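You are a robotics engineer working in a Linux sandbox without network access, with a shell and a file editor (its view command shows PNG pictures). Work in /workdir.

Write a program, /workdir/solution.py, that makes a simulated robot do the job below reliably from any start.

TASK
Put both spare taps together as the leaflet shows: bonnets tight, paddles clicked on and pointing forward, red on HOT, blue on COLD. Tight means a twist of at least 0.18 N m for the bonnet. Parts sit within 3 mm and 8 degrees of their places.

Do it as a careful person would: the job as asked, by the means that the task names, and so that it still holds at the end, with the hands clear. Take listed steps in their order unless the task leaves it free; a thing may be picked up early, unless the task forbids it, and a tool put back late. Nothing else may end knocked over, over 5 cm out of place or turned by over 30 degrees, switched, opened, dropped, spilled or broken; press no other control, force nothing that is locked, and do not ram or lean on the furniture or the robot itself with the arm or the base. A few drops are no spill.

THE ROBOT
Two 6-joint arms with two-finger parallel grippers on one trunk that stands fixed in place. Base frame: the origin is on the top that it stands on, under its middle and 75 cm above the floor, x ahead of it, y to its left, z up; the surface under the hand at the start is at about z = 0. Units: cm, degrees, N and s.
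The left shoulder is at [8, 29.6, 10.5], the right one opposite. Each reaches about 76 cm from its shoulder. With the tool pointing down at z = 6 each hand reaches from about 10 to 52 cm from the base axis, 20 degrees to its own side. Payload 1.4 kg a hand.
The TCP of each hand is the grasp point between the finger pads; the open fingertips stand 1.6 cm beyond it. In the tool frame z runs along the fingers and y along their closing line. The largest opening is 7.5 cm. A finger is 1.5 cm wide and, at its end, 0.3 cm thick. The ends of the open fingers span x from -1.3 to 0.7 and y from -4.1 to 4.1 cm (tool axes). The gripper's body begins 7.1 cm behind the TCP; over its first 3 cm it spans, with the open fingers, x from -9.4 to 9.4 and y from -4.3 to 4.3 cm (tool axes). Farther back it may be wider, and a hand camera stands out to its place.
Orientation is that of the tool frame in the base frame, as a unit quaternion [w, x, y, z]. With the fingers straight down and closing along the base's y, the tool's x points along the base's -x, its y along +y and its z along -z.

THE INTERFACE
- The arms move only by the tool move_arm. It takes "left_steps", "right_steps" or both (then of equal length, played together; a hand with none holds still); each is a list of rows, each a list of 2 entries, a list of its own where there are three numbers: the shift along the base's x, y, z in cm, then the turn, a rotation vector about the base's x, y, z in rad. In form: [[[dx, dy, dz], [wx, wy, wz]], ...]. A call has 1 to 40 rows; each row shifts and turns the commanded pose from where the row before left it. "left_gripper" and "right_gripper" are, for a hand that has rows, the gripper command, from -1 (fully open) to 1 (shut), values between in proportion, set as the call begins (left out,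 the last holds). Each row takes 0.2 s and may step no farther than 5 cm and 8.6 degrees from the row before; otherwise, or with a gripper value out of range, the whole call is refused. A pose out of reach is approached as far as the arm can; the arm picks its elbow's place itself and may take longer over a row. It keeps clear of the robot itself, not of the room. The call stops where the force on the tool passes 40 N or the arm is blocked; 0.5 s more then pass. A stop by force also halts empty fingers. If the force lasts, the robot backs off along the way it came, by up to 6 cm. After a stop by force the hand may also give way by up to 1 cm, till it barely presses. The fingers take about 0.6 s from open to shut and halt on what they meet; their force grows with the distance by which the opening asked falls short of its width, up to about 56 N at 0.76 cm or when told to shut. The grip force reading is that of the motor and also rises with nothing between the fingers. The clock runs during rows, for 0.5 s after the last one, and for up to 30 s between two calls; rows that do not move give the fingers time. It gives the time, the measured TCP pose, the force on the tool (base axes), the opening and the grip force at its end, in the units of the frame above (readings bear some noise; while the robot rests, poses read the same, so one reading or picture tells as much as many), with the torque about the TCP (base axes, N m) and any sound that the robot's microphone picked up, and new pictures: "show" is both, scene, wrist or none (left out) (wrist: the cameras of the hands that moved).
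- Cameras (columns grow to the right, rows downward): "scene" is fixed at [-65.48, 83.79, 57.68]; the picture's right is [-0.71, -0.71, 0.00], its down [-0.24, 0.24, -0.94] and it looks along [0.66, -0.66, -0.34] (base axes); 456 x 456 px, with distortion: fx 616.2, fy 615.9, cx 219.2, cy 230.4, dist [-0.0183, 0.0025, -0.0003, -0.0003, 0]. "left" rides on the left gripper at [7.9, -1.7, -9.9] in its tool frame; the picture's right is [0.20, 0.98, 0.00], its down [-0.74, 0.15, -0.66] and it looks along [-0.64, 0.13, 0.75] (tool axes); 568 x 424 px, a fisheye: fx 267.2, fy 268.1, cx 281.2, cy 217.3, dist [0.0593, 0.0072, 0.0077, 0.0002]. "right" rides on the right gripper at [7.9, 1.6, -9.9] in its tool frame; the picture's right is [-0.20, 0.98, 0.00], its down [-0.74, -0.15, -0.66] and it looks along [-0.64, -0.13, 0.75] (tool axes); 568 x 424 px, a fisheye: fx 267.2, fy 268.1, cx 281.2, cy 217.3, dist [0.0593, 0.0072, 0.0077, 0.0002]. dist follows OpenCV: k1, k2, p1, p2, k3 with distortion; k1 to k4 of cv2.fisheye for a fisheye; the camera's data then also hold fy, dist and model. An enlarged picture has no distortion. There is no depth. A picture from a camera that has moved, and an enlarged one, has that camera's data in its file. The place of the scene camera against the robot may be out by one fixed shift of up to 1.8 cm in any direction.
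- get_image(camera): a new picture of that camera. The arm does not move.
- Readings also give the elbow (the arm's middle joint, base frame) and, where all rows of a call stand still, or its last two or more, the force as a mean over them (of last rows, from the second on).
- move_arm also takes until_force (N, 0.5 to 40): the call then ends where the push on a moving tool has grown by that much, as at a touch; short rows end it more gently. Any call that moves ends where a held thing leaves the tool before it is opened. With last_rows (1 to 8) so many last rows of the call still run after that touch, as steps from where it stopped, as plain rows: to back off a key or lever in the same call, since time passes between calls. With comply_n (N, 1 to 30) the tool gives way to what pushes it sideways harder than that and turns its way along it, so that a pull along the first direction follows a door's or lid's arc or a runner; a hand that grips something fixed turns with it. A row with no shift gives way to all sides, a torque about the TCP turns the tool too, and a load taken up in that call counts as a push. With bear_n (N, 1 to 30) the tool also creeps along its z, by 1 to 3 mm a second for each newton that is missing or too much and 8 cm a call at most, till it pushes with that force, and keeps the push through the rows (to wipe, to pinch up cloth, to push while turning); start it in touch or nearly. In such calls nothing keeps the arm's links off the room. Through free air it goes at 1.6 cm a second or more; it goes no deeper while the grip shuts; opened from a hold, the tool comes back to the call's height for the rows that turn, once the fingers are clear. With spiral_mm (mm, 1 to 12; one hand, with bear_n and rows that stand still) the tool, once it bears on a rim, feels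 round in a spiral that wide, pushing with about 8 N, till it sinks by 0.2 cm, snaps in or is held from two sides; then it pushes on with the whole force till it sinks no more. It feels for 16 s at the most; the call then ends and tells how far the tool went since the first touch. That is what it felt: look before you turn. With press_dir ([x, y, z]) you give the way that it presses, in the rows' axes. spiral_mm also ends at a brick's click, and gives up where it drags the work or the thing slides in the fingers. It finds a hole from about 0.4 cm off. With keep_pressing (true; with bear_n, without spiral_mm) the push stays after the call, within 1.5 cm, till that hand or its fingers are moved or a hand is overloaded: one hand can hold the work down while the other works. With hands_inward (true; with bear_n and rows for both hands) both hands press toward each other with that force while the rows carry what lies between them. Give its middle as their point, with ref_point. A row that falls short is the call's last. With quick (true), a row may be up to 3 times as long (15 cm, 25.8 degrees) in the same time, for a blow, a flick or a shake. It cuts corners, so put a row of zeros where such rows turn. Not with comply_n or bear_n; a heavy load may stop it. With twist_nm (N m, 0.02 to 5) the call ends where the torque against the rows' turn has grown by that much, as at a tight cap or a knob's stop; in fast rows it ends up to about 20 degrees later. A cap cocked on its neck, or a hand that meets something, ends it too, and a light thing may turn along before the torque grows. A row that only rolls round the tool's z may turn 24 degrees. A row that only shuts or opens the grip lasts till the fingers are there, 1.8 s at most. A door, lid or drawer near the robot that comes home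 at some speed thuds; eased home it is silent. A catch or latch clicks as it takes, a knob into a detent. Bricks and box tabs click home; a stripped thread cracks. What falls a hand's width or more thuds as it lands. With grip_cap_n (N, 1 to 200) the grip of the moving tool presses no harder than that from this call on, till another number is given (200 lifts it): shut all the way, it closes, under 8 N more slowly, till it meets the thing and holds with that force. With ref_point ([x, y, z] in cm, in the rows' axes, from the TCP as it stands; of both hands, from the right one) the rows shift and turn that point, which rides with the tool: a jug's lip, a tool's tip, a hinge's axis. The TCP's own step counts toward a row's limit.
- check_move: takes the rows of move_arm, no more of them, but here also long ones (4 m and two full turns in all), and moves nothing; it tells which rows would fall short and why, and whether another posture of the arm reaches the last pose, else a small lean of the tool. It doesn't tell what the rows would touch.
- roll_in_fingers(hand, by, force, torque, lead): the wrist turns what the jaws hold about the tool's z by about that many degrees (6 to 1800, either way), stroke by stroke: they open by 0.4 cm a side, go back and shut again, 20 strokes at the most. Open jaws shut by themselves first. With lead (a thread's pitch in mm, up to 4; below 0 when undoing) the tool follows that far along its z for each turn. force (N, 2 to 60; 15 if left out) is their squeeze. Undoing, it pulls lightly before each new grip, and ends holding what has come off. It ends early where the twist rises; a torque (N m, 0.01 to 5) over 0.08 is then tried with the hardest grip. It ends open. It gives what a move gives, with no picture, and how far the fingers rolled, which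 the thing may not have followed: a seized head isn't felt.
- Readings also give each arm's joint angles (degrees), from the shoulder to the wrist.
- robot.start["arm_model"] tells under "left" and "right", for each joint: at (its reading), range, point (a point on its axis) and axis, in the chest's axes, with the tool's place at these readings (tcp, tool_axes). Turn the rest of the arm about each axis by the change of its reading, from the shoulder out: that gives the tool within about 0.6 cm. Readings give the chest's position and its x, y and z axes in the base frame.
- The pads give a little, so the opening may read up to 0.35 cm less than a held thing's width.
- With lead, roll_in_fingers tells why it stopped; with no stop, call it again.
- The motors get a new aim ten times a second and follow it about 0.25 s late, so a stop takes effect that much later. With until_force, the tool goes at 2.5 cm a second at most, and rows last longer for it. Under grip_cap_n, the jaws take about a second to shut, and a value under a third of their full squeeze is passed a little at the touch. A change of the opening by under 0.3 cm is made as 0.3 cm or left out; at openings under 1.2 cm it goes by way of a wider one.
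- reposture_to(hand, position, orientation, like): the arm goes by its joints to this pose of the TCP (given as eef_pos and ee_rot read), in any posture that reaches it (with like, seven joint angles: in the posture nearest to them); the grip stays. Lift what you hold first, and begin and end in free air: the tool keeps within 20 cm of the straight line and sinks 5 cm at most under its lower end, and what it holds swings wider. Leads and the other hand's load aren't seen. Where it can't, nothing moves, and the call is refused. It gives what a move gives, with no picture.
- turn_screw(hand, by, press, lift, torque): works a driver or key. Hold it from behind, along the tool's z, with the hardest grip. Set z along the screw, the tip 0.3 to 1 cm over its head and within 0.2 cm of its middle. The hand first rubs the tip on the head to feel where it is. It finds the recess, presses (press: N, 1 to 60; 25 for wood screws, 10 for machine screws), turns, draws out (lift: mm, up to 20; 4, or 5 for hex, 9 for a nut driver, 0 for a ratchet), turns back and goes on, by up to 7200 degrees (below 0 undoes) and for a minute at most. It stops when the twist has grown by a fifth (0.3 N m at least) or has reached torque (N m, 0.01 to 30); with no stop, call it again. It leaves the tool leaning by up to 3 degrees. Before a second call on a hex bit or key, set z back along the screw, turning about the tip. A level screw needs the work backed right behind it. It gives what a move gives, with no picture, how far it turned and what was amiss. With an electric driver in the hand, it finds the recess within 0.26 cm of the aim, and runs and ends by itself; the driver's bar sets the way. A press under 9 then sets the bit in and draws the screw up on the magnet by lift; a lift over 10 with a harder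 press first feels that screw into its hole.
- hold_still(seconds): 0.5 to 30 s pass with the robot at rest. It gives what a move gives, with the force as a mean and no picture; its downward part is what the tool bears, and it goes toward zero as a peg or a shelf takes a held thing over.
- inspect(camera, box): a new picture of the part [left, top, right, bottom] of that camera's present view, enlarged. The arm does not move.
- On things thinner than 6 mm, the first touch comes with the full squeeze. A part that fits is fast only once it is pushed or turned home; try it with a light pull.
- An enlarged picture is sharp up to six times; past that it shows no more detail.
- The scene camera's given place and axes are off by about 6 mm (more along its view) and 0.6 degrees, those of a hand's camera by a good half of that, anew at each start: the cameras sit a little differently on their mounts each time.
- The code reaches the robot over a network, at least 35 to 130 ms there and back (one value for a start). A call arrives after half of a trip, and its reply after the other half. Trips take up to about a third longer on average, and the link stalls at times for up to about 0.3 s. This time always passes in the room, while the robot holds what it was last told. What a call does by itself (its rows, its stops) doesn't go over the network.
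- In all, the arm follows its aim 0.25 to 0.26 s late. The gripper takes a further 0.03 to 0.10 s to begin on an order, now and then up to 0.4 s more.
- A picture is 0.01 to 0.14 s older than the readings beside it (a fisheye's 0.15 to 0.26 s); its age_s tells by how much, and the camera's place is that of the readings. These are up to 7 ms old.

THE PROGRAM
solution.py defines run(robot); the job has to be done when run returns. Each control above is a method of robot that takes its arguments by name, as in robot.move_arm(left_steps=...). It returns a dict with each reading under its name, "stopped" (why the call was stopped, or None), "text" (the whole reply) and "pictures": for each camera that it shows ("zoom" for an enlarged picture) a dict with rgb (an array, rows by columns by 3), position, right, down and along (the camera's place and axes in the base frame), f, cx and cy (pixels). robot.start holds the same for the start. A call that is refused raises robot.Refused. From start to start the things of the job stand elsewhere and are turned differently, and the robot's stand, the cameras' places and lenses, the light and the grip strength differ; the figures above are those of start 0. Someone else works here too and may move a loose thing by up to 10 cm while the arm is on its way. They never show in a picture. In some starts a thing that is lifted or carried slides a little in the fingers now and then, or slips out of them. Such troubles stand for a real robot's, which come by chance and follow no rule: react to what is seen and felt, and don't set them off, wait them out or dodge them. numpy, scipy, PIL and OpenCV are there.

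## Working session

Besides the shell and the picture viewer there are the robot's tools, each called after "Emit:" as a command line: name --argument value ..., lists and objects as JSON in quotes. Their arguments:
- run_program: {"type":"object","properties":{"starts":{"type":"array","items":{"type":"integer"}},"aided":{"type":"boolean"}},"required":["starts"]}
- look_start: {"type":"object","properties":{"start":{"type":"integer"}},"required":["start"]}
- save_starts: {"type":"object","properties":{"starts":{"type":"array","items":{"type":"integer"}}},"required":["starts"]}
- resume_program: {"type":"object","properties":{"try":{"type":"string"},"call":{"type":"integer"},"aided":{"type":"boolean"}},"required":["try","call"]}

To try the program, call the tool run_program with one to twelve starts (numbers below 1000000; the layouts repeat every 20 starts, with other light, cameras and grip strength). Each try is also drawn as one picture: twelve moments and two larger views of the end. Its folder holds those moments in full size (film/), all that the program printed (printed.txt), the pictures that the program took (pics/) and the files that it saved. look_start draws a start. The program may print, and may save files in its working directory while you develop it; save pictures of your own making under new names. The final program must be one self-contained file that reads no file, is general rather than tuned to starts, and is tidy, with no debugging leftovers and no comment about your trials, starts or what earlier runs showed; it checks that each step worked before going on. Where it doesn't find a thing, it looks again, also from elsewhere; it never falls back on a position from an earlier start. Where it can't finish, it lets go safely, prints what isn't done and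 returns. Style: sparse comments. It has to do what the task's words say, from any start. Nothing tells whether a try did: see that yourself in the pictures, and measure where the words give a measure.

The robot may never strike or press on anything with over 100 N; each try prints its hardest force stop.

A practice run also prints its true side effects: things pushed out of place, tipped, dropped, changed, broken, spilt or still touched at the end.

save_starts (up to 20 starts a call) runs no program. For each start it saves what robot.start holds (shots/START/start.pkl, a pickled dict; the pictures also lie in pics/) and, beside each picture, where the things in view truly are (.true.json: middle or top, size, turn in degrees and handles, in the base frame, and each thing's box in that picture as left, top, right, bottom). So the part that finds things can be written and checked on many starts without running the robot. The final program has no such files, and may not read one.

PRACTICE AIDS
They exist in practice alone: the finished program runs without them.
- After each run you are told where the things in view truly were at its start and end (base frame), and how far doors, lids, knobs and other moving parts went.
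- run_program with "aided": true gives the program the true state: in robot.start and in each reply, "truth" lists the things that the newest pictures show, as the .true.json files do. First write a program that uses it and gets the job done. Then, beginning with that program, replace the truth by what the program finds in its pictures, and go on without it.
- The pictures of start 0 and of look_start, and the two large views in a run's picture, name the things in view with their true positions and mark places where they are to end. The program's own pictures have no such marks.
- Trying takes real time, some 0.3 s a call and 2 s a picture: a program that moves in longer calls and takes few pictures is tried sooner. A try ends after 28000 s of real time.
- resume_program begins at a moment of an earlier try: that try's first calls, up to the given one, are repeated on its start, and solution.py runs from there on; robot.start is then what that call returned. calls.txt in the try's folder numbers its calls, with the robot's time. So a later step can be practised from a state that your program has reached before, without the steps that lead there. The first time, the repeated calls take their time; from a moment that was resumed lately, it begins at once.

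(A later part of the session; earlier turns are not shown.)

Emit:
run_program --starts '[309,310,304,306,308,311,313,316,317,319,327,335]' --aided true

```text
start 309: the program ran to its end; ended at 874 s after 494 calls; force stops 0; side effects: none; picture: runs/031_start309/film.png
truly, at the start (base frame, cm): seal cup middle [25.7, -23.5, 1.5], turned -82.0 degrees; valve stem middle [34.2, 20.1, 2.7], turned -77.0 degrees; spring middle [24.0, 14.5, 1.2], turned 123.0 degrees; seal cup middle [21.1, -14.0, 1.5], turned -89.0 degrees; valve stem middle [22.0, -24.8, 2.7], turned -105.0 degrees; bonnet middle [33.5, 9.7, 1.8], turned 32.0 degrees; red paddle middle [31.6, -31.9, 1.3], turned 70.0 degrees; bonnet middle [30.0, -23.0, 1.8], turned -90.0 degrees; blue paddle middle [15.0, 15.7, 1.0], turned -179.0 degrees; red hot water paddle middle [45.4, 35.1, 20.0], turned to -0.0 degrees (shut 0.0, open 20.0); leaflet middle [59.5, -30.1, 13.3], turned -92.0 degrees; blue cold water paddle middle [45.0, 24.8, 20.0], turned to -0.0 degrees (shut 0.0, open 20.0); drip tray grille middle [48.2, 30.2, 2.8], turned -92.0 degrees; drip tray middle [48.2, 30.2, 1.9], turned -92.0 degrees; tap holder middle [28.5, -8.0, 3.8], turned -90.0 degrees; tap kit board middle [28.5, -8.0, 0.7], turned -90.0 degrees
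truly, at the end (base frame, cm): valve stem middle [28.3, -13.0, 7.7], turned -85.0 degrees; bonnet middle [28.3, -3.0, 7.3], turned -10.0 degrees; red paddle middle [26.2, -3.0, 9.5], turned -90.0 degrees; bonnet middle [28.3, -13.0, 7.3], turned -126.0 degrees; blue paddle middle [26.2, -13.0, 9.5], turned -90.0 degrees; red hot water paddle middle [45.4, 35.1, 20.0], turned to -0.0 degrees (shut 0.0, open 20.0); blue cold water paddle middle [45.0, 24.8, 20.0], turned to -0.0 degrees (shut 0.0, open 20.0); drip tray grille middle [48.2, 30.2, 2.8], turned -92.0 degrees; drip tray middle [48.2, 30.2, 1.9], turned -92.0 degrees; tap holder middle [28.5, -8.0, 3.8], turned -90.0 degrees; tap kit board middle [28.5, -8.0, 0.7], turned -90.0 degrees; leaflet middle [59.5, -30.1, 13.3], turned -92.0 degrees; dispenser plug middle [37.0, -72.5, 18.0], turned 180.0 degrees; water dispenser middle [59.0, 29.7, 19.3], turned -92.0 degrees; bottle seat middle [61.3, 29.6, 35.3], turned -92.0 degrees
truly, parts that move: red hot water paddle turns from 0 (shut) to 20 (open) degrees: -0 at the start, -0 to -0 on the way, -0 at the end; blue cold water paddle turns from 0 (shut) to 20 (open) degrees: -0 at the start, -0 to -0 on the way, -0 at the end
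223s stopped in row 11 (right hand): the held thing left the tool; trying again
874s both taps are put together
874s real 2159 cpu 154 calls 494

start 310: the program ran to its end; ended at 783 s after 413 calls; force stops 0; side effects: none; picture: runs/031_start310/film.png
truly, at the start (base frame, cm): seal cup middle [19.5, 10.2, 1.5], turned 79.0 degrees; valve stem middle [24.6, 25.1, 2.7], turned -115.0 degrees; spring middle [34.8, 27.7, 1.2], turned -115.0 degrees; seal cup middle [21.0, 1.2, 1.5], turned -91.0 degrees; valve stem middle [21.8, -20.7, 2.7], turned 14.0 degrees; spring middle [17.4, -13.1, 1.2], turned -152.0 degrees; bonnet middle [28.9, 15.9, 1.8], turned 73.0 degrees; red paddle middle [30.0, -23.9, 1.3], turned -18.0 degrees; bonnet middle [30.0, -13.0, 1.8], turned -90.0 degrees; blue paddle middle [28.4, 33.6, 1.0], turned -147.0 degrees; leaflet middle [53.5, -20.9, 13.3], turned -92.0 degrees; blue cold water paddle middle [45.0, 34.8, 20.0], turned to -0.0 degrees (shut 0.0, open 20.0); tap holder middle [28.5, 2.0, 3.8], turned -90.0 degrees; drip tray grille middle [48.2, 40.2, 2.8], turned -92.0 degrees; tap kit board middle [28.5, 2.0, 0.7], turned -90.0 degrees; red hot water paddle middle [45.4, 45.1, 20.0], turned to -0.0 degrees (shut 0.0, open 20.0)
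truly, at the end (base frame, cm): valve stem middle [28.3, -3.0, 7.7], turned 29.0 degrees; bonnet middle [28.3, 7.0, 7.3], turned -49.0 degrees; red paddle middle [26.3, 7.0, 9.5], turned -90.0 degrees; bonnet middle [28.3, -3.0, 7.3], turned -164.0 degrees; blue paddle middle [26.2, -3.0, 9.5], turned -90.0 degrees; blue cold water paddle middle [45.0, 34.8, 20.0], turned to -0.0 degrees (shut 0.0, open 20.0); red hot water paddle middle [45.4, 45.1, 20.0], turned to -0.0 degrees (shut 0.0, open 20.0); drip tray grille middle [48.2, 40.2, 2.8], turned -92.0 degrees; dispenser plug middle [37.0, -62.5, 18.0], turned 180.0 degrees; drip tray middle [48.2, 40.2, 1.9], turned -92.0 degrees; leaflet middle [53.5, -20.9, 13.3], turned -92.0 degrees; water dispenser middle [59.0, 39.7, 19.3], turned -92.0 degrees; tap holder middle [28.5, 2.0, 3.8], turned -90.0 degrees; tap kit board middle [28.5, 2.0, 0.7], turned -90.0 degrees; grey and yellow cloth middle [57.3, 12.3, 1.1], its own corners [[49.1, 19.0, 0.3], [44.2, 19.5, 0.3], [55.0, 22.8, 0.3], [48.2, 15.5, 0.8]], 32% lying open
truly, parts that move: blue cold water paddle turns from 0 (shut) to 20 (open) degrees: -0 at the start, -0 to -0 on the way, -0 at the end; red hot water paddle turns from 0 (shut) to 20 (open) degrees: -0 at the start, -0 to -0 on the way, -0 at the end
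88s the seal cup is not where it was; trying again
783s both taps are put together
783s real 1990 cpu 130 calls 413

start 304: the program ran to its end; ended at 834 s after 480 calls; force stops 0; side effects: none; picture: runs/031_start304/film.png
truly, at the start (base frame, cm): seal cup middle [18.0, 3.0, 1.5], turned 77.0 degrees; valve stem middle [18.3, 25.9, 2.2], turned 88.0 degrees; spring middle [16.9, 14.2, 1.2], turned -64.0 degrees; seal cup middle [25.9, -23.4, 1.5], turned 179.0 degrees; valve stem middle [19.3, -14.5, 2.7], turned 178.0 degrees; spring middle [22.0, -29.0, 1.2], turned -23.0 degrees; bonnet middle [30.9, 9.9, 1.8], turned -85.0 degrees; red paddle middle [32.0, -32.1, 1.3], turned -175.0 degrees; bonnet middle [30.0, -23.0, 1.8], turned -90.0 degrees; blue paddle middle [29.7, 21.7, 1.2], turned -113.0 degrees; leaflet middle [55.6, -30.6, 13.3], turned -99.0 degrees; blue cold water paddle middle [45.0, 24.8, 20.0], turned to -0.0 degrees (shut 0.0, open 20.0); drip tray grille middle [48.2, 30.2, 2.8], turned -92.0 degrees; drip tray middle [48.2, 30.2, 1.9], turned -92.0 degrees; tap holder middle [28.5, -8.0, 3.8], turned -90.0 degrees; tap kit board middle [28.5, -8.0, 0.7], turned -90.0 degrees
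truly, at the end (base frame, cm): valve stem middle [28.2, -12.9, 7.7], turned 160.0 degrees; bonnet middle [28.3, -3.0, 7.3], turned -126.0 degrees; red paddle middle [26.2, -3.0, 9.5], turned -90.0 degrees; bonnet middle [28.2, -13.0, 7.3], turned -162.0 degrees; blue paddle middle [26.2, -13.0, 9.5], turned -90.0 degrees; red hot water paddle middle [45.4, 35.1, 20.0], turned to -0.0 degrees (shut 0.0, open 20.0); blue cold water paddle middle [45.0, 24.8, 20.0], turned to -0.0 degrees (shut 0.0, open 20.0); drip tray grille middle [48.2, 30.2, 2.8], turned -92.0 degrees; drip tray middle [48.2, 30.2, 1.9], turned -92.0 degrees; leaflet middle [55.6, -30.6, 13.3], turned -99.0 degrees; tap holder middle [28.5, -8.0, 3.8], turned -90.0 degrees; tap kit board middle [28.5, -8.0, 0.7], turned -90.0 degrees; dispenser plug middle [37.0, -72.5, 18.0], turned 180.0 degrees; water dispenser middle [59.0, 29.7, 19.3], turned -92.0 degrees
truly, parts that move: blue cold water paddle turns from 0 (shut) to 20 (open) degrees: -0 at the start, -0 to -0 on the way, -0 at the end; red hot water paddle turns from 0 (shut) to 20 (open) degrees: -0 at the start, -0 to -0 on the way, -0 at the end
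141s the seal cup did not go onto the HOT tap; trying again
834s both taps are put together
834s real 2133 cpu 156 calls 480

start 306: the program ran to its end; ended at 854 s after 485 calls; force stops 0; side effects: none; picture: runs/031_start306/film.png
truly, at the start (base frame, cm): seal cup middle [19.8, 9.3, 1.5], turned 76.0 degrees; valve stem middle [21.7, 26.1, 2.2], turned 73.0 degrees; spring middle [16.5, 16.2, 1.2], turned 38.0 degrees; seal cup middle [18.0, -8.7, 1.5], turned -136.0 degrees; valve stem middle [18.1, -21.7, 2.7], turned -40.0 degrees; spring middle [24.3, -24.5, 1.2], turned 42.0 degrees; bonnet middle [30.2, 9.2, 1.8], turned 28.0 degrees; red paddle middle [19.7, -30.5, 1.3], turned -90.0 degrees; bonnet middle [33.0, -26.1, 1.8], turned -118.0 degrees; blue paddle middle [26.0, 28.9, 0.8], turned 0.0 degrees; red hot water paddle middle [45.4, 35.1, 20.0], turned to -0.0 degrees (shut 0.0, open 20.0); leaflet middle [61.0, -30.2, 13.3], turned -91.0 degrees; blue cold water paddle middle [45.0, 24.8, 20.0], turned to -0.0 degrees (shut 0.0, open 20.0); drip tray grille middle [48.2, 30.2, 2.8], turned -92.0 degrees; drip tray middle [48.2, 30.2, 1.9], turned -92.0 degrees; tap holder middle [28.5, -8.0, 3.8], turned -90.0 degrees
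truly, at the end (base frame, cm): valve stem middle [28.2, -13.0, 7.7], turned -22.0 degrees; bonnet middle [28.3, -3.0, 7.3], turned -31.0 degrees; red paddle middle [26.2, -3.0, 9.5], turned -90.0 degrees; bonnet middle [28.3, -13.0, 7.3], turned -112.0 degrees; blue paddle middle [26.2, -13.0, 9.5], turned -90.0 degrees; red hot water paddle middle [45.4, 35.1, 20.0], turned to -0.0 degrees (shut 0.0, open 20.0); blue cold water paddle middle [45.0, 24.8, 20.0], turned to -0.0 degrees (shut 0.0, open 20.0); drip tray grille middle [48.2, 30.2, 2.8], turned -92.0 degrees; drip tray middle [48.2, 30.2, 1.9], turned -92.0 degrees; tap holder middle [28.5, -8.0, 3.8], turned -90.0 degrees; tap kit board middle [28.5, -8.0, 0.7], turned -90.0 degrees; dispenser plug middle [37.0, -72.5, 18.0], turned 180.0 degrees; leaflet middle [61.0, -30.2, 13.3], turned -91.0 degrees; water dispenser middle [59.0, 29.7, 19.3], turned -92.0 degrees
truly, parts that move: red hot water paddle turns from 0 (shut) to 20 (open) degrees: -0 at the start, -0 to -0 on the way, -0 at the end; blue cold water paddle turns from 0 (shut) to 20 (open) degrees: -0 at the start, -0 to -0 on the way, -0 at the end
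854s both taps are put together
854s real 2203 cpu 160 calls 485

start 308: the program ran to its end; ended at 1086 s after 599 calls; force stops 0; side effects: none; picture: runs/031_start308/film.png
truly, at the start (base frame, cm): seal cup middle [27.7, -21.7, 1.5], turned -60.0 degrees; valve stem middle [22.1, 16.3, 2.7], turned 92.0 degrees; spring middle [24.0, 20.5, 1.2], turned 38.0 degrees; seal cup middle [22.8, -25.1, 1.5], turned -54.0 degrees; valve stem middle [25.5, -29.7, 2.7], turned 167.0 degrees; bonnet middle [32.5, 9.6, 1.8], turned -35.0 degrees; red paddle middle [19.2, -14.6, 1.3], turned -169.0 degrees; bonnet middle [31.9, -24.7, 1.8], turned -178.0 degrees; blue paddle middle [30.3, 20.3, 1.0], turned -22.0 degrees; leaflet middle [55.5, -35.2, 13.3], turned -88.0 degrees; red hot water paddle middle [45.4, 35.1, 20.0], turned to -0.0 degrees (shut 0.0, open 20.0); blue cold water paddle middle [45.0, 24.8, 20.0], turned to -0.0 degrees (shut 0.0, open 20.0); drip tray grille middle [48.2, 30.2, 2.8], turned -92.0 degrees; drip tray middle [48.2, 30.2, 1.9], turned -92.0 degrees; tap holder middle [28.5, -8.0, 3.8], turned -90.0 degrees; tap kit board middle [28.5, -8.0, 0.7], turned -90.0 degrees
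truly, at the end (base frame, cm): valve stem middle [28.2, -13.0, 7.7], turned -159.0 degrees; bonnet middle [28.2, -3.0, 7.3], turned -110.0 degrees; red paddle middle [26.2, -3.0, 9.5], turned -90.0 degrees; bonnet middle [28.2, -13.0, 7.3], turned 135.0 degrees; blue paddle middle [26.2, -13.0, 9.5], turned -90.0 degrees; red hot water paddle middle [45.4, 35.1, 20.0], turned to -0.0 degrees (shut 0.0, open 20.0); blue cold water paddle middle [45.0, 24.8, 20.0], turned to -0.0 degrees (shut 0.0, open 20.0); drip tray grille middle [48.2, 30.2, 2.8], turned -92.0 degrees; drip tray middle [48.2, 30.2, 1.9], turned -92.0 degrees; leaflet middle [55.5, -35.2, 13.3], turned -88.0 degrees; tap holder middle [28.4, -8.0, 3.8], turned -90.0 degrees; tap kit board middle [28.5, -8.0, 0.7], turned -90.0 degrees; dispenser plug middle [37.0, -72.5, 18.0], turned 180.0 degrees; water dispenser middle [59.0, 29.7, 19.3], turned -92.0 degrees; bottle seat middle [61.3, 29.6, 35.3], turned -92.0 degrees
truly, parts that move: red hot water paddle turns from 0 (shut) to 20 (open) degrees: -0 at the start, -0 to -0 on the way, -0 at the end; blue cold water paddle turns from 0 (shut) to 20 (open) degrees: -0 at the start, -0 to -0 on the way, -0 at the end
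224s stopped in row 7 (right hand): the held thing left the tool; trying again
321s no way found to get the part onto a tap; trying again
321s no way found to get the part onto a tap; trying again
410s no spring is to be had; trying again
410s no way found to get the part onto a tap; trying again
410s no way found to get the part onto a tap; trying again
743s stopped in row 5 (left hand): the held thing left the tool; trying again
1086s both taps are put together
1086s real 2838 cpu 248 calls 599

start 311: the program ran to its end; ended at 513 s after 1233 calls; force stops 0; side effects: none; picture: runs/031_start311/film.png
truly, at the start (base frame, cm): seal cup middle [17.6, -15.4, 1.5], turned -33.0 degrees; valve stem middle [17.1, 29.9, 2.7], turned -101.0 degrees; spring middle [32.3, 26.3, 1.2], turned -89.0 degrees; seal cup middle [24.3, -23.3, 1.5], turned 38.0 degrees; valve stem middle [31.1, -23.1, 2.7], turned 13.0 degrees; spring middle [19.8, -9.3, 1.2], turned -85.0 degrees; bonnet middle [34.0, 18.3, 1.8], turned 162.0 degrees; red paddle middle [18.9, -22.8, 1.3], turned 3.0 degrees; bonnet middle [30.0, -13.0, 1.8], turned -90.0 degrees; blue paddle middle [26.2, 25.8, 1.3], turned -81.0 degrees; blue cold water paddle middle [45.0, 34.8, 20.0], turned to -0.0 degrees (shut 0.0, open 20.0); leaflet middle [57.6, -21.8, 13.3], turned -78.0 degrees; tap holder middle [28.5, 2.0, 3.8], turned -90.0 degrees; tap kit board middle [28.5, 2.0, 0.7], turned -90.0 degrees; drip tray grille middle [48.2, 40.2, 2.8], turned -92.0 degrees; red hot water paddle middle [45.4, 45.1, 20.0], turned to -0.0 degrees (shut 0.0, open 20.0)
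truly, at the end (base frame, cm): seal cup middle [28.3, -2.9, 5.7], turned -31.0 degrees; valve stem middle [17.1, 29.9, 2.7], turned -101.0 degrees; spring middle [32.3, 26.3, 1.2], turned -89.0 degrees; seal cup middle [28.3, 7.0, 5.7], turned 139.0 degrees; valve stem middle [31.8, -21.0, 1.2], turned -10.0 degrees; spring middle [19.8, -9.3, 1.2], turned -85.0 degrees; bonnet middle [34.0, 18.3, 1.8], turned 162.0 degrees; red paddle middle [18.9, -22.8, 1.3], turned 3.0 degrees; bonnet middle [30.0, -13.0, 1.8], turned -90.0 degrees; blue paddle middle [26.2, 25.8, 1.3], turned -81.0 degrees; blue cold water paddle middle [45.0, 34.8, 20.0], turned to -0.0 degrees (shut 0.0, open 20.0); drip tray grille middle [48.2, 40.2, 2.8], turned -92.0 degrees; dispenser plug middle [37.0, -62.5, 18.0], turned 180.0 degrees; drip tray middle [48.2, 40.2, 1.9], turned -92.0 degrees; leaflet middle [57.6, -21.8, 13.3], turned -78.0 degrees; water dispenser middle [59.0, 39.7, 19.3], turned -92.0 degrees
truly, parts that move: blue cold water paddle turns from 0 (shut) to 20 (open) degrees: -0 at the start, -0 to -0 on the way, -0 at the end; red hot water paddle turns from 0 (shut) to 20 (open) degrees: -0 at the start, -0 to -0 on the way, -0 at the end
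101s the seal cup did not go onto the COLD tap; trying again
114s the seal cup did not go onto the COLD tap; trying again
126s the seal cup did not go onto the COLD tap; trying again
167s the seal cup did not go onto the COLD tap; trying again
180s the seal cup did not go onto the COLD tap; trying again
227s the seal cup did not go onto the HOT tap; trying again
306s stopped in row 7 (right hand): the held thing left the tool; trying again
342s the left arm finds no clear way; trying again
342s the left arm finds no clear way; trying again
342s the left arm finds no clear way; trying again
342s the left arm finds no clear way; trying again
342s the left arm finds no clear way; trying again
342s the left arm finds no clear way; trying again
342s the left arm finds no clear way; trying again
342s the left arm finds no clear way; trying again
342s the left arm finds no clear way; trying again
342s the left arm finds no clear way; trying again
342s the left arm finds no clear way; trying again
342s the left arm finds no clear way; trying again
342s the left arm finds no clear way; trying again
342s the left arm finds no clear way; trying again
342s the left arm finds no clear way; trying again
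342s giving up: too many setbacks
342s not done: valve stem on HOT, valve stem on COLD, spring on HOT, spring on COLD, bonnet on 
342s real 1583 cpu 194 calls 1233

start 313: the program ran to its end; ended at 839 s after 464 calls; force stops 0; side effects: none; picture: runs/031_start313/film.png
truly, at the start (base frame, cm): seal cup middle [19.0, -3.7, 1.5], turned 78.0 degrees; valve stem middle [17.1, 12.9, 2.7], turned 21.0 degrees; spring middle [26.8, 13.6, 1.2], turned 76.0 degrees; seal cup middle [25.5, 5.9, 1.5], turned -72.0 degrees; valve stem middle [22.6, -29.1, 2.7], turned -26.0 degrees; spring middle [20.2, -12.2, 1.2], turned 25.0 degrees; bonnet middle [33.0, 7.2, 1.8], turned 104.0 degrees; red paddle middle [27.6, -30.0, 1.3], turned 21.0 degrees; bonnet middle [30.0, -23.0, 1.8], turned -90.0 degrees; blue paddle middle [30.2, 19.3, 1.2], turned -172.0 degrees; red hot water paddle middle [45.4, 35.1, 20.0], turned to -0.0 degrees (shut 0.0, open 20.0); leaflet middle [59.1, -33.6, 13.3], turned -90.0 degrees; blue cold water paddle middle [45.0, 24.8, 20.0], turned to -0.0 degrees (shut 0.0, open 20.0); drip tray grille middle [48.2, 30.2, 2.8], turned -92.0 degrees; drip tray middle [48.2, 30.2, 1.9], turned -92.0 degrees; tap holder middle [28.5, -8.0, 3.8], turned -90.0 degrees
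truly, at the end (base frame, cm): valve stem middle [28.2, -13.0, 7.7], turned 18.0 degrees; bonnet middle [28.3, -3.0, 7.3], turned 58.0 degrees; red paddle middle [26.2, -3.0, 9.5], turned -90.0 degrees; bonnet middle [28.2, -13.0, 7.3], turned -122.0 degrees; blue paddle middle [26.2, -13.0, 9.5], turned -90.0 degrees; red hot water paddle middle [45.4, 35.1, 20.0], turned to -0.0 degrees (shut 0.0, open 20.0); blue cold water paddle middle [45.0, 24.8, 20.0], turned to -0.0 degrees (shut 0.0, open 20.0); drip tray grille middle [48.2, 30.2, 2.8], turned -92.0 degrees; drip tray middle [48.2, 30.2, 1.9], turned -92.0 degrees; tap holder middle [28.5, -8.0, 3.8], turned -90.0 degrees; leaflet middle [59.1, -33.6, 13.3], turned -90.0 degrees; tap kit board middle [28.5, -8.0, 0.7], turned -90.0 degrees; dispenser plug middle [37.0, -72.5, 18.0], turned 180.0 degrees; water dispenser middle [59.0, 29.7, 19.3], turned -92.0 degrees; bottle seat middle [61.3, 29.6, 35.3], turned -92.0 degrees
truly, parts that move: red hot water paddle turns from 0 (shut) to 20 (open) degrees: -0 at the start, -0 to -0 on the way, -0 at the end; blue cold water paddle turns from 0 (shut) to 20 (open) degrees: -0 at the start, -0 to -0 on the way, -0 at the end
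102s the seal cup did not go onto the COLD tap; trying again
151s the seal cup did not go onto the HOT tap; trying again
162s the seal cup did not go onto the HOT tap; trying again
839s both taps are put together
839s real 2272 cpu 130 calls 464

start 316: the program ran to its end; ended at 935 s after 539 calls; force stops 0; side effects: none; picture: runs/031_start316/film.png
truly, at the start (base frame, cm): seal cup middle [16.8, 2.3, 1.5], turned 32.0 degrees; valve stem middle [26.8, 28.2, 2.7], turned 63.0 degrees; spring middle [34.5, 29.1, 1.2], turned -84.0 degrees; seal cup middle [18.6, -6.6, 1.5], turned -126.0 degrees; spring middle [17.5, -14.7, 1.2], turned -128.0 degrees; bonnet middle [28.5, 15.6, 1.8], turned 41.0 degrees; red paddle middle [27.1, -19.3, 1.3], turned -17.0 degrees; bonnet middle [31.4, -12.3, 1.8], turned -57.0 degrees; blue paddle middle [20.6, 33.4, 1.1], turned -154.0 degrees; leaflet middle [57.4, -21.4, 13.3], turned -82.0 degrees; blue cold water paddle middle [45.0, 34.8, 20.0], turned to -0.0 degrees (shut 0.0, open 20.0); tap holder middle [28.5, 2.0, 3.8], turned -90.0 degrees; tap kit board middle [28.5, 2.0, 0.7], turned -90.0 degrees; drip tray grille middle [48.2, 40.2, 2.8], turned -92.0 degrees; red hot water paddle middle [45.4, 45.1, 20.0], turned to -0.0 degrees (shut 0.0, open 20.0); drip tray middle [48.2, 40.2, 1.9], turned -92.0 degrees
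truly, at the end (base frame, cm): valve stem middle [28.3, -3.0, 7.7], turned -176.0 degrees; bonnet middle [28.3, 7.0, 7.3], turned -74.0 degrees; red paddle middle [26.2, 7.0, 9.5], turned -90.0 degrees; bonnet middle [28.3, -3.0, 7.3], turned -16.0 degrees; blue paddle middle [26.2, -3.0, 9.5], turned -90.0 degrees; blue cold water paddle middle [45.0, 34.8, 20.0], turned to -0.0 degrees (shut 0.0, open 20.0); red hot water paddle middle [45.4, 45.1, 20.0], turned to -0.0 degrees (shut 0.0, open 20.0); dispenser plug middle [37.0, -62.5, 18.0], turned 180.0 degrees; drip tray grille middle [48.2, 40.2, 2.8], turned -92.0 degrees; drip tray middle [48.2, 40.2, 1.9], turned -92.0 degrees; leaflet middle [57.4, -21.4, 13.3], turned -82.0 degrees; water dispenser middle [59.0, 39.7, 19.3], turned -92.0 degrees; tap holder middle [28.5, 2.0, 3.8], turned -90.0 degrees; tap kit board middle [28.5, 2.0, 0.7], turned -90.0 degrees; grey and yellow cloth middle [57.3, 12.3, 1.1], its own corners [[49.1, 19.0, 0.3], [44.2, 19.5, 0.3], [55.0, 22.8, 0.3], [48.2, 15.5, 0.8]], 32% lying open
truly, parts that move: blue cold water paddle turns from 0 (shut) to 20 (open) degrees: -0 at the start, -0 to -0 on the way, -0 at the end; red hot water paddle turns from 0 (shut) to 20 (open) degrees: -0 at the start, -0 to -0 on the way, -0 at the end
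111s the seal cup did not go onto the HOT tap; trying again
124s the seal cup did not go onto the HOT tap; trying again
286s no valve stem is to be had; trying again
390s the left arm finds no clear way; trying again
416s stopped in row 18 (left hand): the held thing left the tool; trying again
935s both taps are put together
935s real 2371 cpu 192 calls 539

start 317: the program ran to its end; ended at 752 s after 436 calls; force stops 0; side effects: none; picture: runs/031_start317/film.png
truly, at the start (base frame, cm): seal cup middle [21.0, -0.8, 1.5], turned 170.0 degrees; valve stem middle [17.7, 21.5, 2.2], turned -122.0 degrees; spring middle [32.3, 17.8, 1.2], turned -116.0 degrees; seal cup middle [16.7, 3.5, 1.5], turned -22.0 degrees; valve stem middle [21.0, -17.5, 2.7], turned -18.0 degrees; spring middle [23.5, -22.3, 1.2], turned 83.0 degrees; bonnet middle [30.0, 7.0, 1.8], turned -90.0 degrees; red paddle middle [26.8, -31.0, 1.3], turned -58.0 degrees; bonnet middle [30.1, -21.9, 1.8], turned -111.0 degrees; blue paddle middle [25.5, 18.6, 1.3], turned 12.0 degrees; red hot water paddle middle [45.4, 35.1, 20.0], turned to -0.0 degrees (shut 0.0, open 20.0); leaflet middle [56.0, -40.0, 13.3], turned -92.0 degrees; blue cold water paddle middle [45.0, 24.8, 20.0], turned to -0.0 degrees (shut 0.0, open 20.0); drip tray grille middle [48.2, 30.2, 2.8], turned -92.0 degrees; drip tray middle [48.2, 30.2, 1.9], turned -92.0 degrees; tap holder middle [28.5, -8.0, 3.8], turned -90.0 degrees
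truly, at the end (base frame, cm): valve stem middle [28.2, -13.0, 7.7], turned -22.0 degrees; bonnet middle [28.3, -3.0, 7.3], turned -136.0 degrees; red paddle middle [26.2, -3.0, 9.5], turned -90.0 degrees; bonnet middle [28.2, -13.0, 7.3], turned -118.0 degrees; blue paddle middle [26.2, -13.0, 9.5], turned -90.0 degrees; red hot water paddle middle [45.4, 35.1, 20.0], turned to -0.0 degrees (shut 0.0, open 20.0); blue cold water paddle middle [45.0, 24.8, 20.0], turned to -0.0 degrees (shut 0.0, open 20.0); drip tray grille middle [48.2, 30.2, 2.8], turned -92.0 degrees; drip tray middle [48.2, 30.2, 1.9], turned -92.0 degrees; leaflet middle [56.0, -40.0, 13.3], turned -92.0 degrees; tap holder middle [28.5, -8.0, 3.8], turned -90.0 degrees; tap kit board middle [28.5, -8.0, 0.7], turned -90.0 degrees; dispenser plug middle [37.0, -72.5, 18.0], turned 180.0 degrees; water dispenser middle [59.0, 29.7, 19.3], turned -92.0 degrees; bottle seat middle [61.3, 29.6, 35.3], turned -92.0 degrees
truly, parts that move: red hot water paddle turns from 0 (shut) to 20 (open) degrees: -0 at the start, -0 to -0 on the way, -0 at the end; blue cold water paddle turns from 0 (shut) to 20 (open) degrees: -0 at the start, -0 to -0 on the way, -0 at the end
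752s both taps are put together
752s real 1953 cpu 130 calls 436

start 319: the program ran to its end; ended at 863 s after 506 calls; force stops 0; side effects: none; picture: runs/031_start319/film.png
truly, at the start (base frame, cm): seal cup middle [20.6, -6.7, 1.5], turned -96.0 degrees; valve stem middle [32.5, 14.9, 2.7], turned 77.0 degrees; spring middle [18.4, 14.9, 1.2], turned 125.0 degrees; seal cup middle [16.6, -2.3, 1.5], turned -66.0 degrees; valve stem middle [20.9, -2.8, 2.7], turned 150.0 degrees; spring middle [17.4, -33.2, 1.2], turned -7.0 degrees; bonnet middle [32.4, 10.5, 1.8], turned -90.0 degrees; red paddle middle [29.5, -32.8, 1.3], turned 168.0 degrees; bonnet middle [33.1, -21.8, 1.8], turned -134.0 degrees; blue paddle middle [15.4, 24.6, 0.8], turned 160.0 degrees; leaflet middle [55.1, -29.1, 13.3], turned -82.0 degrees; blue cold water paddle middle [45.0, 24.8, 20.0], turned to -0.0 degrees (shut 0.0, open 20.0); drip tray grille middle [48.2, 30.2, 2.8], turned -92.0 degrees; drip tray middle [48.2, 30.2, 1.9], turned -92.0 degrees; tap holder middle [28.5, -8.0, 3.8], turned -90.0 degrees; tap kit board middle [28.5, -8.0, 0.7], turned -90.0 degrees
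truly, at the end (base frame, cm): valve stem middle [28.2, -13.1, 7.7], turned 120.0 degrees; bonnet middle [28.3, -3.0, 7.3], turned 155.0 degrees; red paddle middle [26.2, -3.0, 9.5], turned -90.0 degrees; bonnet middle [28.3, -13.0, 7.3], turned -179.0 degrees; blue paddle middle [26.2, -13.0, 9.5], turned -90.0 degrees; red hot water paddle middle [45.4, 35.1, 20.0], turned to -0.0 degrees (shut 0.0, open 20.0); blue cold water paddle middle [45.0, 24.8, 20.0], turned to -0.0 degrees (shut 0.0, open 20.0); drip tray grille middle [48.2, 30.2, 2.8], turned -92.0 degrees; drip tray middle [48.2, 30.2, 1.9], turned -92.0 degrees; leaflet middle [55.1, -29.1, 13.3], turned -82.0 degrees; tap holder middle [28.5, -8.0, 3.8], turned -90.0 degrees; tap kit board middle [28.5, -8.0, 0.7], turned -90.0 degrees; dispenser plug middle [37.0, -72.5, 18.0], turned 180.0 degrees; water dispenser middle [59.0, 29.7, 19.3], turned -92.0 degrees; bottle seat middle [61.3, 29.6, 35.3], turned -92.0 degrees
truly, parts that move: blue cold water paddle turns from 0 (shut) to 20 (open) degrees: -0 at the start, -0 to -0 on the way, -0 at the end; red hot water paddle turns from 0 (shut) to 20 (open) degrees: -0 at the start, -0 to -0 on the way, -0 at the end
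131s the seal cup did not go onto the HOT tap; trying again
142s the seal cup did not go onto the HOT tap; trying again
155s the seal cup did not go onto the HOT tap; trying again
862s both taps are put together
862s real 2199 cpu 138 calls 506

start 327: the program ran to its end; ended at 1753 s after 703 calls; force stops 0; side effects: none; picture: runs/031_start327/film.png
truly, at the start (base frame, cm): seal cup middle [16.6, 7.6, 1.5], turned -140.0 degrees; valve stem middle [33.3, 35.6, 2.2], turned 48.0 degrees; spring middle [16.9, 36.9, 0.7], turned 124.0 degrees; seal cup middle [22.9, -13.9, 1.5], turned -124.0 degrees; valve stem middle [19.4, -23.2, 2.7], turned -22.0 degrees; spring middle [16.6, 2.5, 1.2], turned -59.0 degrees; bonnet middle [28.7, 16.9, 1.8], turned -113.0 degrees; red paddle middle [30.9, -18.6, 1.3], turned 107.0 degrees; bonnet middle [30.0, -13.0, 1.8], turned -90.0 degrees; blue paddle middle [27.1, 25.0, 1.3], turned 176.0 degrees; blue cold water paddle middle [45.0, 34.8, 20.0], turned to -0.0 degrees (shut 0.0, open 20.0); leaflet middle [57.3, -18.9, 13.3], turned -91.0 degrees; tap holder middle [28.5, 2.0, 3.8], turned -90.0 degrees; tap kit board middle [28.5, 2.0, 0.7], turned -90.0 degrees; drip tray grille middle [48.2, 40.2, 2.8], turned -92.0 degrees; red hot water paddle middle [45.4, 45.1, 20.0], turned to -0.0 degrees (shut 0.0, open 20.0)
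truly, at the end (base frame, cm): valve stem middle [28.3, 7.0, 7.7], turned 52.0 degrees; spring middle [19.5, 36.8, 0.6], turned 32.0 degrees; valve stem middle [28.3, -3.0, 7.7], turned 16.0 degrees; spring middle [28.3, 7.0, 7.7], turned -49.0 degrees; bonnet middle [28.7, 16.9, 1.8], turned -113.0 degrees; red paddle middle [30.9, -18.6, 1.3], turned 107.0 degrees; bonnet middle [30.0, -13.0, 1.8], turned -90.0 degrees; blue paddle middle [27.1, 25.0, 1.3], turned 176.0 degrees; blue cold water paddle middle [45.0, 34.8, 20.0], turned to -0.0 degrees (shut 0.0, open 20.0); red hot water paddle middle [45.4, 45.1, 20.0], turned to -0.0 degrees (shut 0.0, open 20.0); dispenser plug middle [37.0, -62.5, 18.0], turned 180.0 degrees; drip tray grille middle [48.2, 40.2, 2.8], turned -92.0 degrees; drip tray middle [48.2, 40.2, 1.9], turned -92.0 degrees; leaflet middle [57.3, -18.9, 13.3], turned -91.0 degrees; water dispenser middle [59.0, 39.7, 19.3], turned -92.0 degrees; tap holder middle [28.5, 2.0, 3.8], turned -90.0 degrees
truly, parts that move: blue cold water paddle turns from 0 (shut) to 20 (open) degrees: -0 at the start, -0 to -0 on the way, -0 at the end; red hot water paddle turns from 0 (shut) to 20 (open) degrees: -0 at the start, -0 to -0 on the way, -0 at the end
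238s stopped in row 15 (left hand): the held thing left the tool; trying again
380s stopped in row 11 (left hand): the held thing left the tool; trying again
403s the spring is not where it was; trying again
487s the spring is not where it was; trying again
575s no spring is to be had; trying again
679s the spring is not where it was; trying again
752s the spring is not where it was; trying again
862s the spring is not where it was; trying again
968s the spring is not where it was; trying again
1076s the spring is not where it was; trying again
1148s the spring is not where it was; trying again
1236s no spring is to be had; trying again
1316s the spring is not where it was; trying again
1454s the spring is not where it was; trying again
1560s the spring is not where it was; trying again
1662s no spring is to be had; trying again
1744s the spring is not where it was; trying again
1744s giving up: too many setbacks
1753s not done: spring on COLD, bonnet on HOT, bonnet on COLD, red paddle on HOT, blue paddle on
1753s real 3921 cpu 1133 calls 703

start 335: the program ran to its end; ended at 799 s after 478 calls; force stops 0; side effects: none; picture: runs/031_start335/film.png
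truly, at the start (base frame, cm): seal cup middle [19.1, -20.9, 1.5], turned 3.0 degrees; valve stem middle [24.6, 1.2, 2.7], turned 130.0 degrees; spring middle [30.2, 13.7, 0.7], turned 81.0 degrees; seal cup middle [25.9, -47.4, 1.5], turned -23.0 degrees; valve stem middle [20.4, -33.3, 2.7], turned 14.0 degrees; spring middle [24.9, -41.3, 1.2], turned 77.0 degrees; bonnet middle [28.1, -8.7, 1.8], turned -78.0 degrees; red paddle middle [31.5, -46.5, 1.3], turned -90.0 degrees; bonnet middle [29.7, -40.5, 1.8], turned 47.0 degrees; blue paddle middle [22.3, 13.0, 0.8], turned 168.0 degrees; red hot water paddle middle [45.4, 20.1, 20.0], turned to -0.0 degrees (shut 0.0, open 20.0); blue cold water paddle middle [45.0, 9.8, 20.0], turned to -0.0 degrees (shut 0.0, open 20.0); drip tray grille middle [48.2, 15.2, 2.8], turned -92.0 degrees; drip tray middle [48.2, 15.2, 1.9], turned -92.0 degrees; water dispenser middle [59.0, 14.7, 19.3], turned -92.0 degrees; tap holder middle [28.5, -23.0, 3.8], turned -90.0 degrees
truly, at the end (base frame, cm): valve stem middle [28.2, -28.0, 7.7], turned 44.0 degrees; bonnet middle [28.3, -18.0, 7.3], turned -147.0 degrees; red paddle middle [26.2, -18.0, 9.5], turned -90.0 degrees; bonnet middle [28.2, -28.0, 7.3], turned 21.0 degrees; blue paddle middle [26.2, -28.0, 9.5], turned -90.0 degrees; tap holder middle [28.5, -23.0, 3.8], turned -90.0 degrees; tap kit board middle [28.5, -23.0, 0.7], turned -90.0 degrees; red hot water paddle middle [45.4, 20.1, 20.0], turned to -0.0 degrees (shut 0.0, open 20.0); leaflet middle [54.7, -49.5, 13.3], turned -96.0 degrees; blue cold water paddle middle [45.0, 9.8, 20.0], turned to -0.0 degrees (shut 0.0, open 20.0); drip tray grille middle [48.2, 15.2, 2.8], turned -92.0 degrees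; drip tray middle [48.2, 15.2, 1.9], turned -92.0 degrees; water dispenser middle [59.0, 14.7, 19.3], turned -92.0 degrees; grey and yellow cloth middle [57.3, -12.7, 1.1], its own corners [[49.1, -6.0, 0.3], [44.2, -5.5, 0.3], [55.0, -2.2, 0.3], [48.2, -9.5, 0.8]], 32% lying open
truly, parts that move: red hot water paddle turns from 0 (shut) to 20 (open) degrees: -0 at the start, -0 to -0 on the way, -0 at the end; blue cold water paddle turns from 0 (shut) to 20 (open) degrees: -0 at the start, -0 to -0 on the way, -0 at the end
285s the spring did not go onto the HOT tap; trying again
304s the spring did not go onto the HOT tap; trying again
799s both taps are put together
799s real 1984 cpu 130 calls 478
```

```bash
cd /workdir; grep -h "WRIST" runs/031_*/trace.txt | head; echo; awk '/insist fit/{c=($0~/valve stem/)} c' runs/031_start311/trace.txt | grep -vE "board|  map" | cut -c1-200 | head -50
```

```text
[226 c226 283s] ==== insist fit ['valve stem']
[258 c258 283s]  choose right cost 0.5 G [ 30.97 -23.58   4.79] yaw 14 pitch -0  valve stem [ 30.97 -23.58   2.74] lean 0 yaw 0 sc 0.83
[263 c263 295s]   sight 263 valve stem 0.88
[263 c263 295s]   relocate 263 valve stem [ 30.96 -23.58   2.74] lean 0 yaw -0 sc 0.88 [-0.1  -0.01  0.05]
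[264 c264 295s]   relocate 264 valve stem [ 30.97 -23.58   2.72] lean 0 yaw -0 sc 0.92 [ 0.06 -0.02 -0.22]
[264 c264 295s]  choose right cost 0.5 G [ 30.97 -23.58   4.77] yaw 14 pitch -0  valve stem [ 30.97 -23.58   2.72] lean 0 yaw -0 sc 0.88
[266 c266 298s]   relocate 266 valve stem [ 30.94 -23.56   2.72] lean 0 yaw -0 sc 0.89 [-0.26  0.19 -0.  ]
[267 c267 299s]   lower left 0.10 z 4.88 F [1.0, 0.4, 0.3]
[268 c268 303s]   close 0.48 18.40 F [-0.4, -0.2, 0.3]
[269 c269 303s]   held 269 True 0.87 open 0.48 mid [-0.07 -0.01  2.02] moved [-1.02 -0.08 -0.87] [0.02 0.44 0.06]
[270 c270 304s]  insert right cost 0.5 G [28.19 -3.63  9.66] yaw 50 pitch 0 COLD
[271 c271 306s]   stop/heard: stopped in row 7 (right hand): the held thing left the tool; the comma None
[271 c271 306s] PRINT stopped in row 7 (right hand): the held thing left the tool; trying again
[271 c271 306s]  recover
[274 c274 311s]  search valve stem
[279 c279 321s]   sight 279 
[284 c284 332s]   sight 284 valve stem 0.82; spring 0.59; bonnet 0.82
[311 c311 332s]  choose left cost 3.5 G [17.7  29.45  4.83] yaw 27 pitch -15  valve stem [17.54 29.37  2.79] lean 0 yaw 0 sc 0.87
[330 c330 342s] PRINT the left arm finds no clear way; trying again
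[330 c330 342s]  recover
[348 c348 342s]  choose left cost 3.2 G [17.7  29.45  4.83] yaw 27 pitch -15  valve stem [17.54 29.37  2.79] lean 0 yaw 0 sc 0.87
[366 c366 342s] PRINT the left arm finds no clear way; trying again
[366 c366 342s]  recover
[430 c430 342s]  choose left cost 5.7 G [17.7  29.45  4.83] yaw 27 pitch -15  valve stem [17.54 29.37  2.79] lean 0 yaw 0 sc 0.87
[448 c448 342s] PRINT the left arm finds no clear way; trying again
[448 c448 342s]  recover
[531 c531 342s]  choose left cost 5.9 G [17.7  29.45  4.83] yaw 27 pitch -15  valve stem [17.54 29.37  2.79] lean 0 yaw 0 sc 0.87
[549 c549 342s] PRINT the left arm finds no clear way; trying again
[549 c549 342s]  recover
[563 c563 342s]  choose left cost 3.4 G [17.7  29.45  4.83] yaw 27 pitch -15  valve stem [17.54 29.37  2.79] lean 0 yaw 0 sc 0.87
[581 c581 342s] PRINT the left arm finds no clear way; trying again
[581 c581 342s]  recover
[660 c660 342s]  choose left cost 5.5 G [17.7  29.45  4.83] yaw 27 pitch -15  valve stem [17.54 29.37  2.79] lean 0 yaw 0 sc 0.87
[678 c678 342s] PRINT the left arm finds no clear way; trying again
[678 c678 342s]  recover
[739 c739 342s]  choose left cost 5.4 G [17.7  29.45  4.83] yaw 27 pitch -15  valve stem [17.54 29.37  2.79] lean 0 yaw 0 sc 0.87
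[757 c757 342s] PRINT the left arm finds no clear way; trying again
[757 c757 342s]  recover
[790 c790 342s]  choose left cost 4.9 G [17.7  29.45  4.83] yaw 27 pitch -15  valve stem [17.54 29.37  2.79] lean 0 yaw 0 sc 0.87
[808 c808 342s] PRINT the left arm finds no clear way; trying again
[808 c808 342s]  recover
[842 c842 342s]  choose left cost 4.8 G [17.7  29.45  4.83] yaw 27 pitch -15  valve stem [17.54 29.37  2.79] lean 0 yaw 0 sc 0.87
[860 c860 342s] PRINT the left arm finds no clear way; trying again
[860 c860 342s]  recover
[909 c909 342s]  choose left cost 5.3 G [17.7  29.45  4.83] yaw 27 pitch -15  valve stem [17.54 29.37  2.79] lean 0 yaw 0 sc 0.87
[927 c927 342s] PRINT the left arm finds no clear way; trying again
[927 c927 342s]  recover
[951 c951 342s]  choose left cost 3.9 G [17.7  29.45  4.83] yaw 27 pitch -15  valve stem [17.54 29.37  2.79] lean 0 yaw 0 sc 0.87
[969 c969 342s] PRINT the left arm finds no clear way; trying again
[969 c969 342s]  recover
```

```bash
cd /workdir && sed -n 100,207p src/e_scene.py
```

```text
            for p in FINGER_PARTS for s in (1, -1)]


class Scene:
    """What is known to stand on the table."""

    def __init__(self, calibration):
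        self.calibration = calibration
        self.holder_on_board = np.eye(4)
        self.things = []
        self.ghosts = []  # sightings that a closer look did not bear out
        self.fitted = {name: [] for name in TAPS}

    @property
    def board(self):
        return self.calibration.board

    @property
    def holder(self):
        return self.board @ self.holder_on_board

    def tap(self, name):
        return self.holder @ pose(p=TAPS[name])

    def on_robot(self, points):
        """Which points of the table lie under the trunk or the arms' feet."""
        x, y = points[..., 0], np.abs(points[..., 1])
        return (x < 6.5) | ((x < 10.8) & (np.abs(y - 30) < 11))

    def seat(self, kind, name, height=None):
        return self.tap(name) @ pose(turn(np.pi * UP), (0, 0, kind.seat if height is None else height))

    def built(self):
        return [Thing(kind, self.seat(kind, name)) for name in TAPS for kind in self.fitted[name]]

    def lacking(self, kind):
        taps = {"red paddle": ["HOT"], "blue paddle": ["COLD"]}.get(kind.name, TAPS)
        return [name for name in taps if kind not in self.fitted[name]]

    def enter(self, thing, close):
        """Adds a sighting. It replaces what was thought to be there if it is from close by or clearer."""
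        if thing.score < thing.kind.least + 0.15 and any(map(thing.same, self.ghosts)):
            return
        twins = [t for t in self.things if thing.same(t) or norm(t.middle - thing.middle) < 1.0]
        best = thing if close else strongest([thing, *twins])
        same = [t for t in (thing, *twins) if t.kind is best.kind]
        best.trust, best.misses = sum(t.trust for t in same), max(t.misses for t in same)
        self.things = [t for t in self.things if t not in twins] + [best]

    def likeliest(self, kind, count):
        things = [t for t in self.things if t.kind is kind and t.misses < 3]
        return sorted(things, key=lambda t: -t.trust / (1 + t.misses))[:count]

    def loose(self):
        """The things on the map, less the faint ones beyond the number that is left of their kind."""
        return [t for t in self.things if t.score > t.kind.least + 0.2 or t in self.likeliest(t.kind, len(self.lacking(t.kind)))]

    def studs(self):
        return [Thing(kind, self.board @ T) for kind, T in STUDS]

    def landmarks(self):
        return Landmarks([TAG, moved(self.holder_on_board, LABELS)], solids=placed(self.holder_on_board, HOLDER_SOLIDS[1:]))

    def blocks(self):
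        """The holder and what is fitted to it, as solids."""
        return placed(self.holder, HOLDER_SOLIDS) + [s for thing in self.built() for s in thing.solids]

    def mouth(self, name, tap):
        """A tap's open body and what is fitted to it, as solids."""
        parts = [placed(shifted(tap, kind.seat * UP), kind.shape.solids) for kind in self.fitted[name]]
        return sum(parts, placed(tap, TAP_WALL))

    def obstacles(self, skip=None):
        things = [t for t in self.loose() + self.built() + self.studs() if t is not skip]
        fixed = [apply(self.holder, HOLDER_SKIN), apply(self.board, BOARD_SKIN)]
        return np.vstack(fixed + [apply(t.T, t.kind.skin) for t in things])

    def floor(self, points, grow=0.0):
        on_board = np.all(np.abs(apply(inv(self.board), points)[..., :2]) < np.add((12.5, 28.95), grow), -1)
        on_holder = np.all(np.abs(apply(inv(self.holder), points)[..., :2]) < np.add((5, 10), grow), -1)
        return np.where(on_holder, PLATE_TOP, BOARD_TOP * on_board)

    def grounded(self, point):
        return np.r_[point[:2], self.floor(point)]

    def bounds(self, arm, T):
        """The least clearance of a hand and wrist at T from the floor, the other arm's foot and the surroundings."""
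        wrist = apply(T, WRIST)
        across = unit(np.cross(UP, wrist - arm.base))
        motor = wrist + 9.3 * unit(np.cross(T[:3, 2], across))
        corners = np.vstack([apply(T, np.vstack([PALM_CORNERS, CAMERA])),
                             [motor + 3 * d for d in (across, -across, T[:3, 2], -T[:3, 2])]])
        return min(clearance(apply(inv(self.board), corners), KEEP_OFF), (corners[:, 2] - self.floor(corners, 0.5)).min() - 0.3,
                   norm(corners[:, :2] - arm.base[:2] * [1, -1]).min() - 8)

    def room(self, arm, T, points, fingers, load=()):
        """The least clearance of a hand at T, and of its load, from the points and the bounds."""
        room, near = min(self.bounds(arm, T), 2.0), apply(inv(T), points)
        near = near[(np.abs(near[:, 1]) < 7) & (np.abs(near[:, 0]) < 13) & (near[:, 2] < 8)]
        if not len(near):
            return room
        return min(room, clearance(near, [*fingers, *load]), clearance(near, BODY) - 0.4)

    def above(self, arm, T, rise=HOVER):
        """A pose raised by rise, or as far as the arm's reach and the bounds allow."""
        least = min(self.bounds(arm, T), 0.3) - 0.01
        raised = (shifted(T, d * UP) for d in np.arange(rise, 0, -0.3))
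        return next((U for U in raised if arm.reaches(U, DEG) and self.bounds(arm, U) >= least), T)
```

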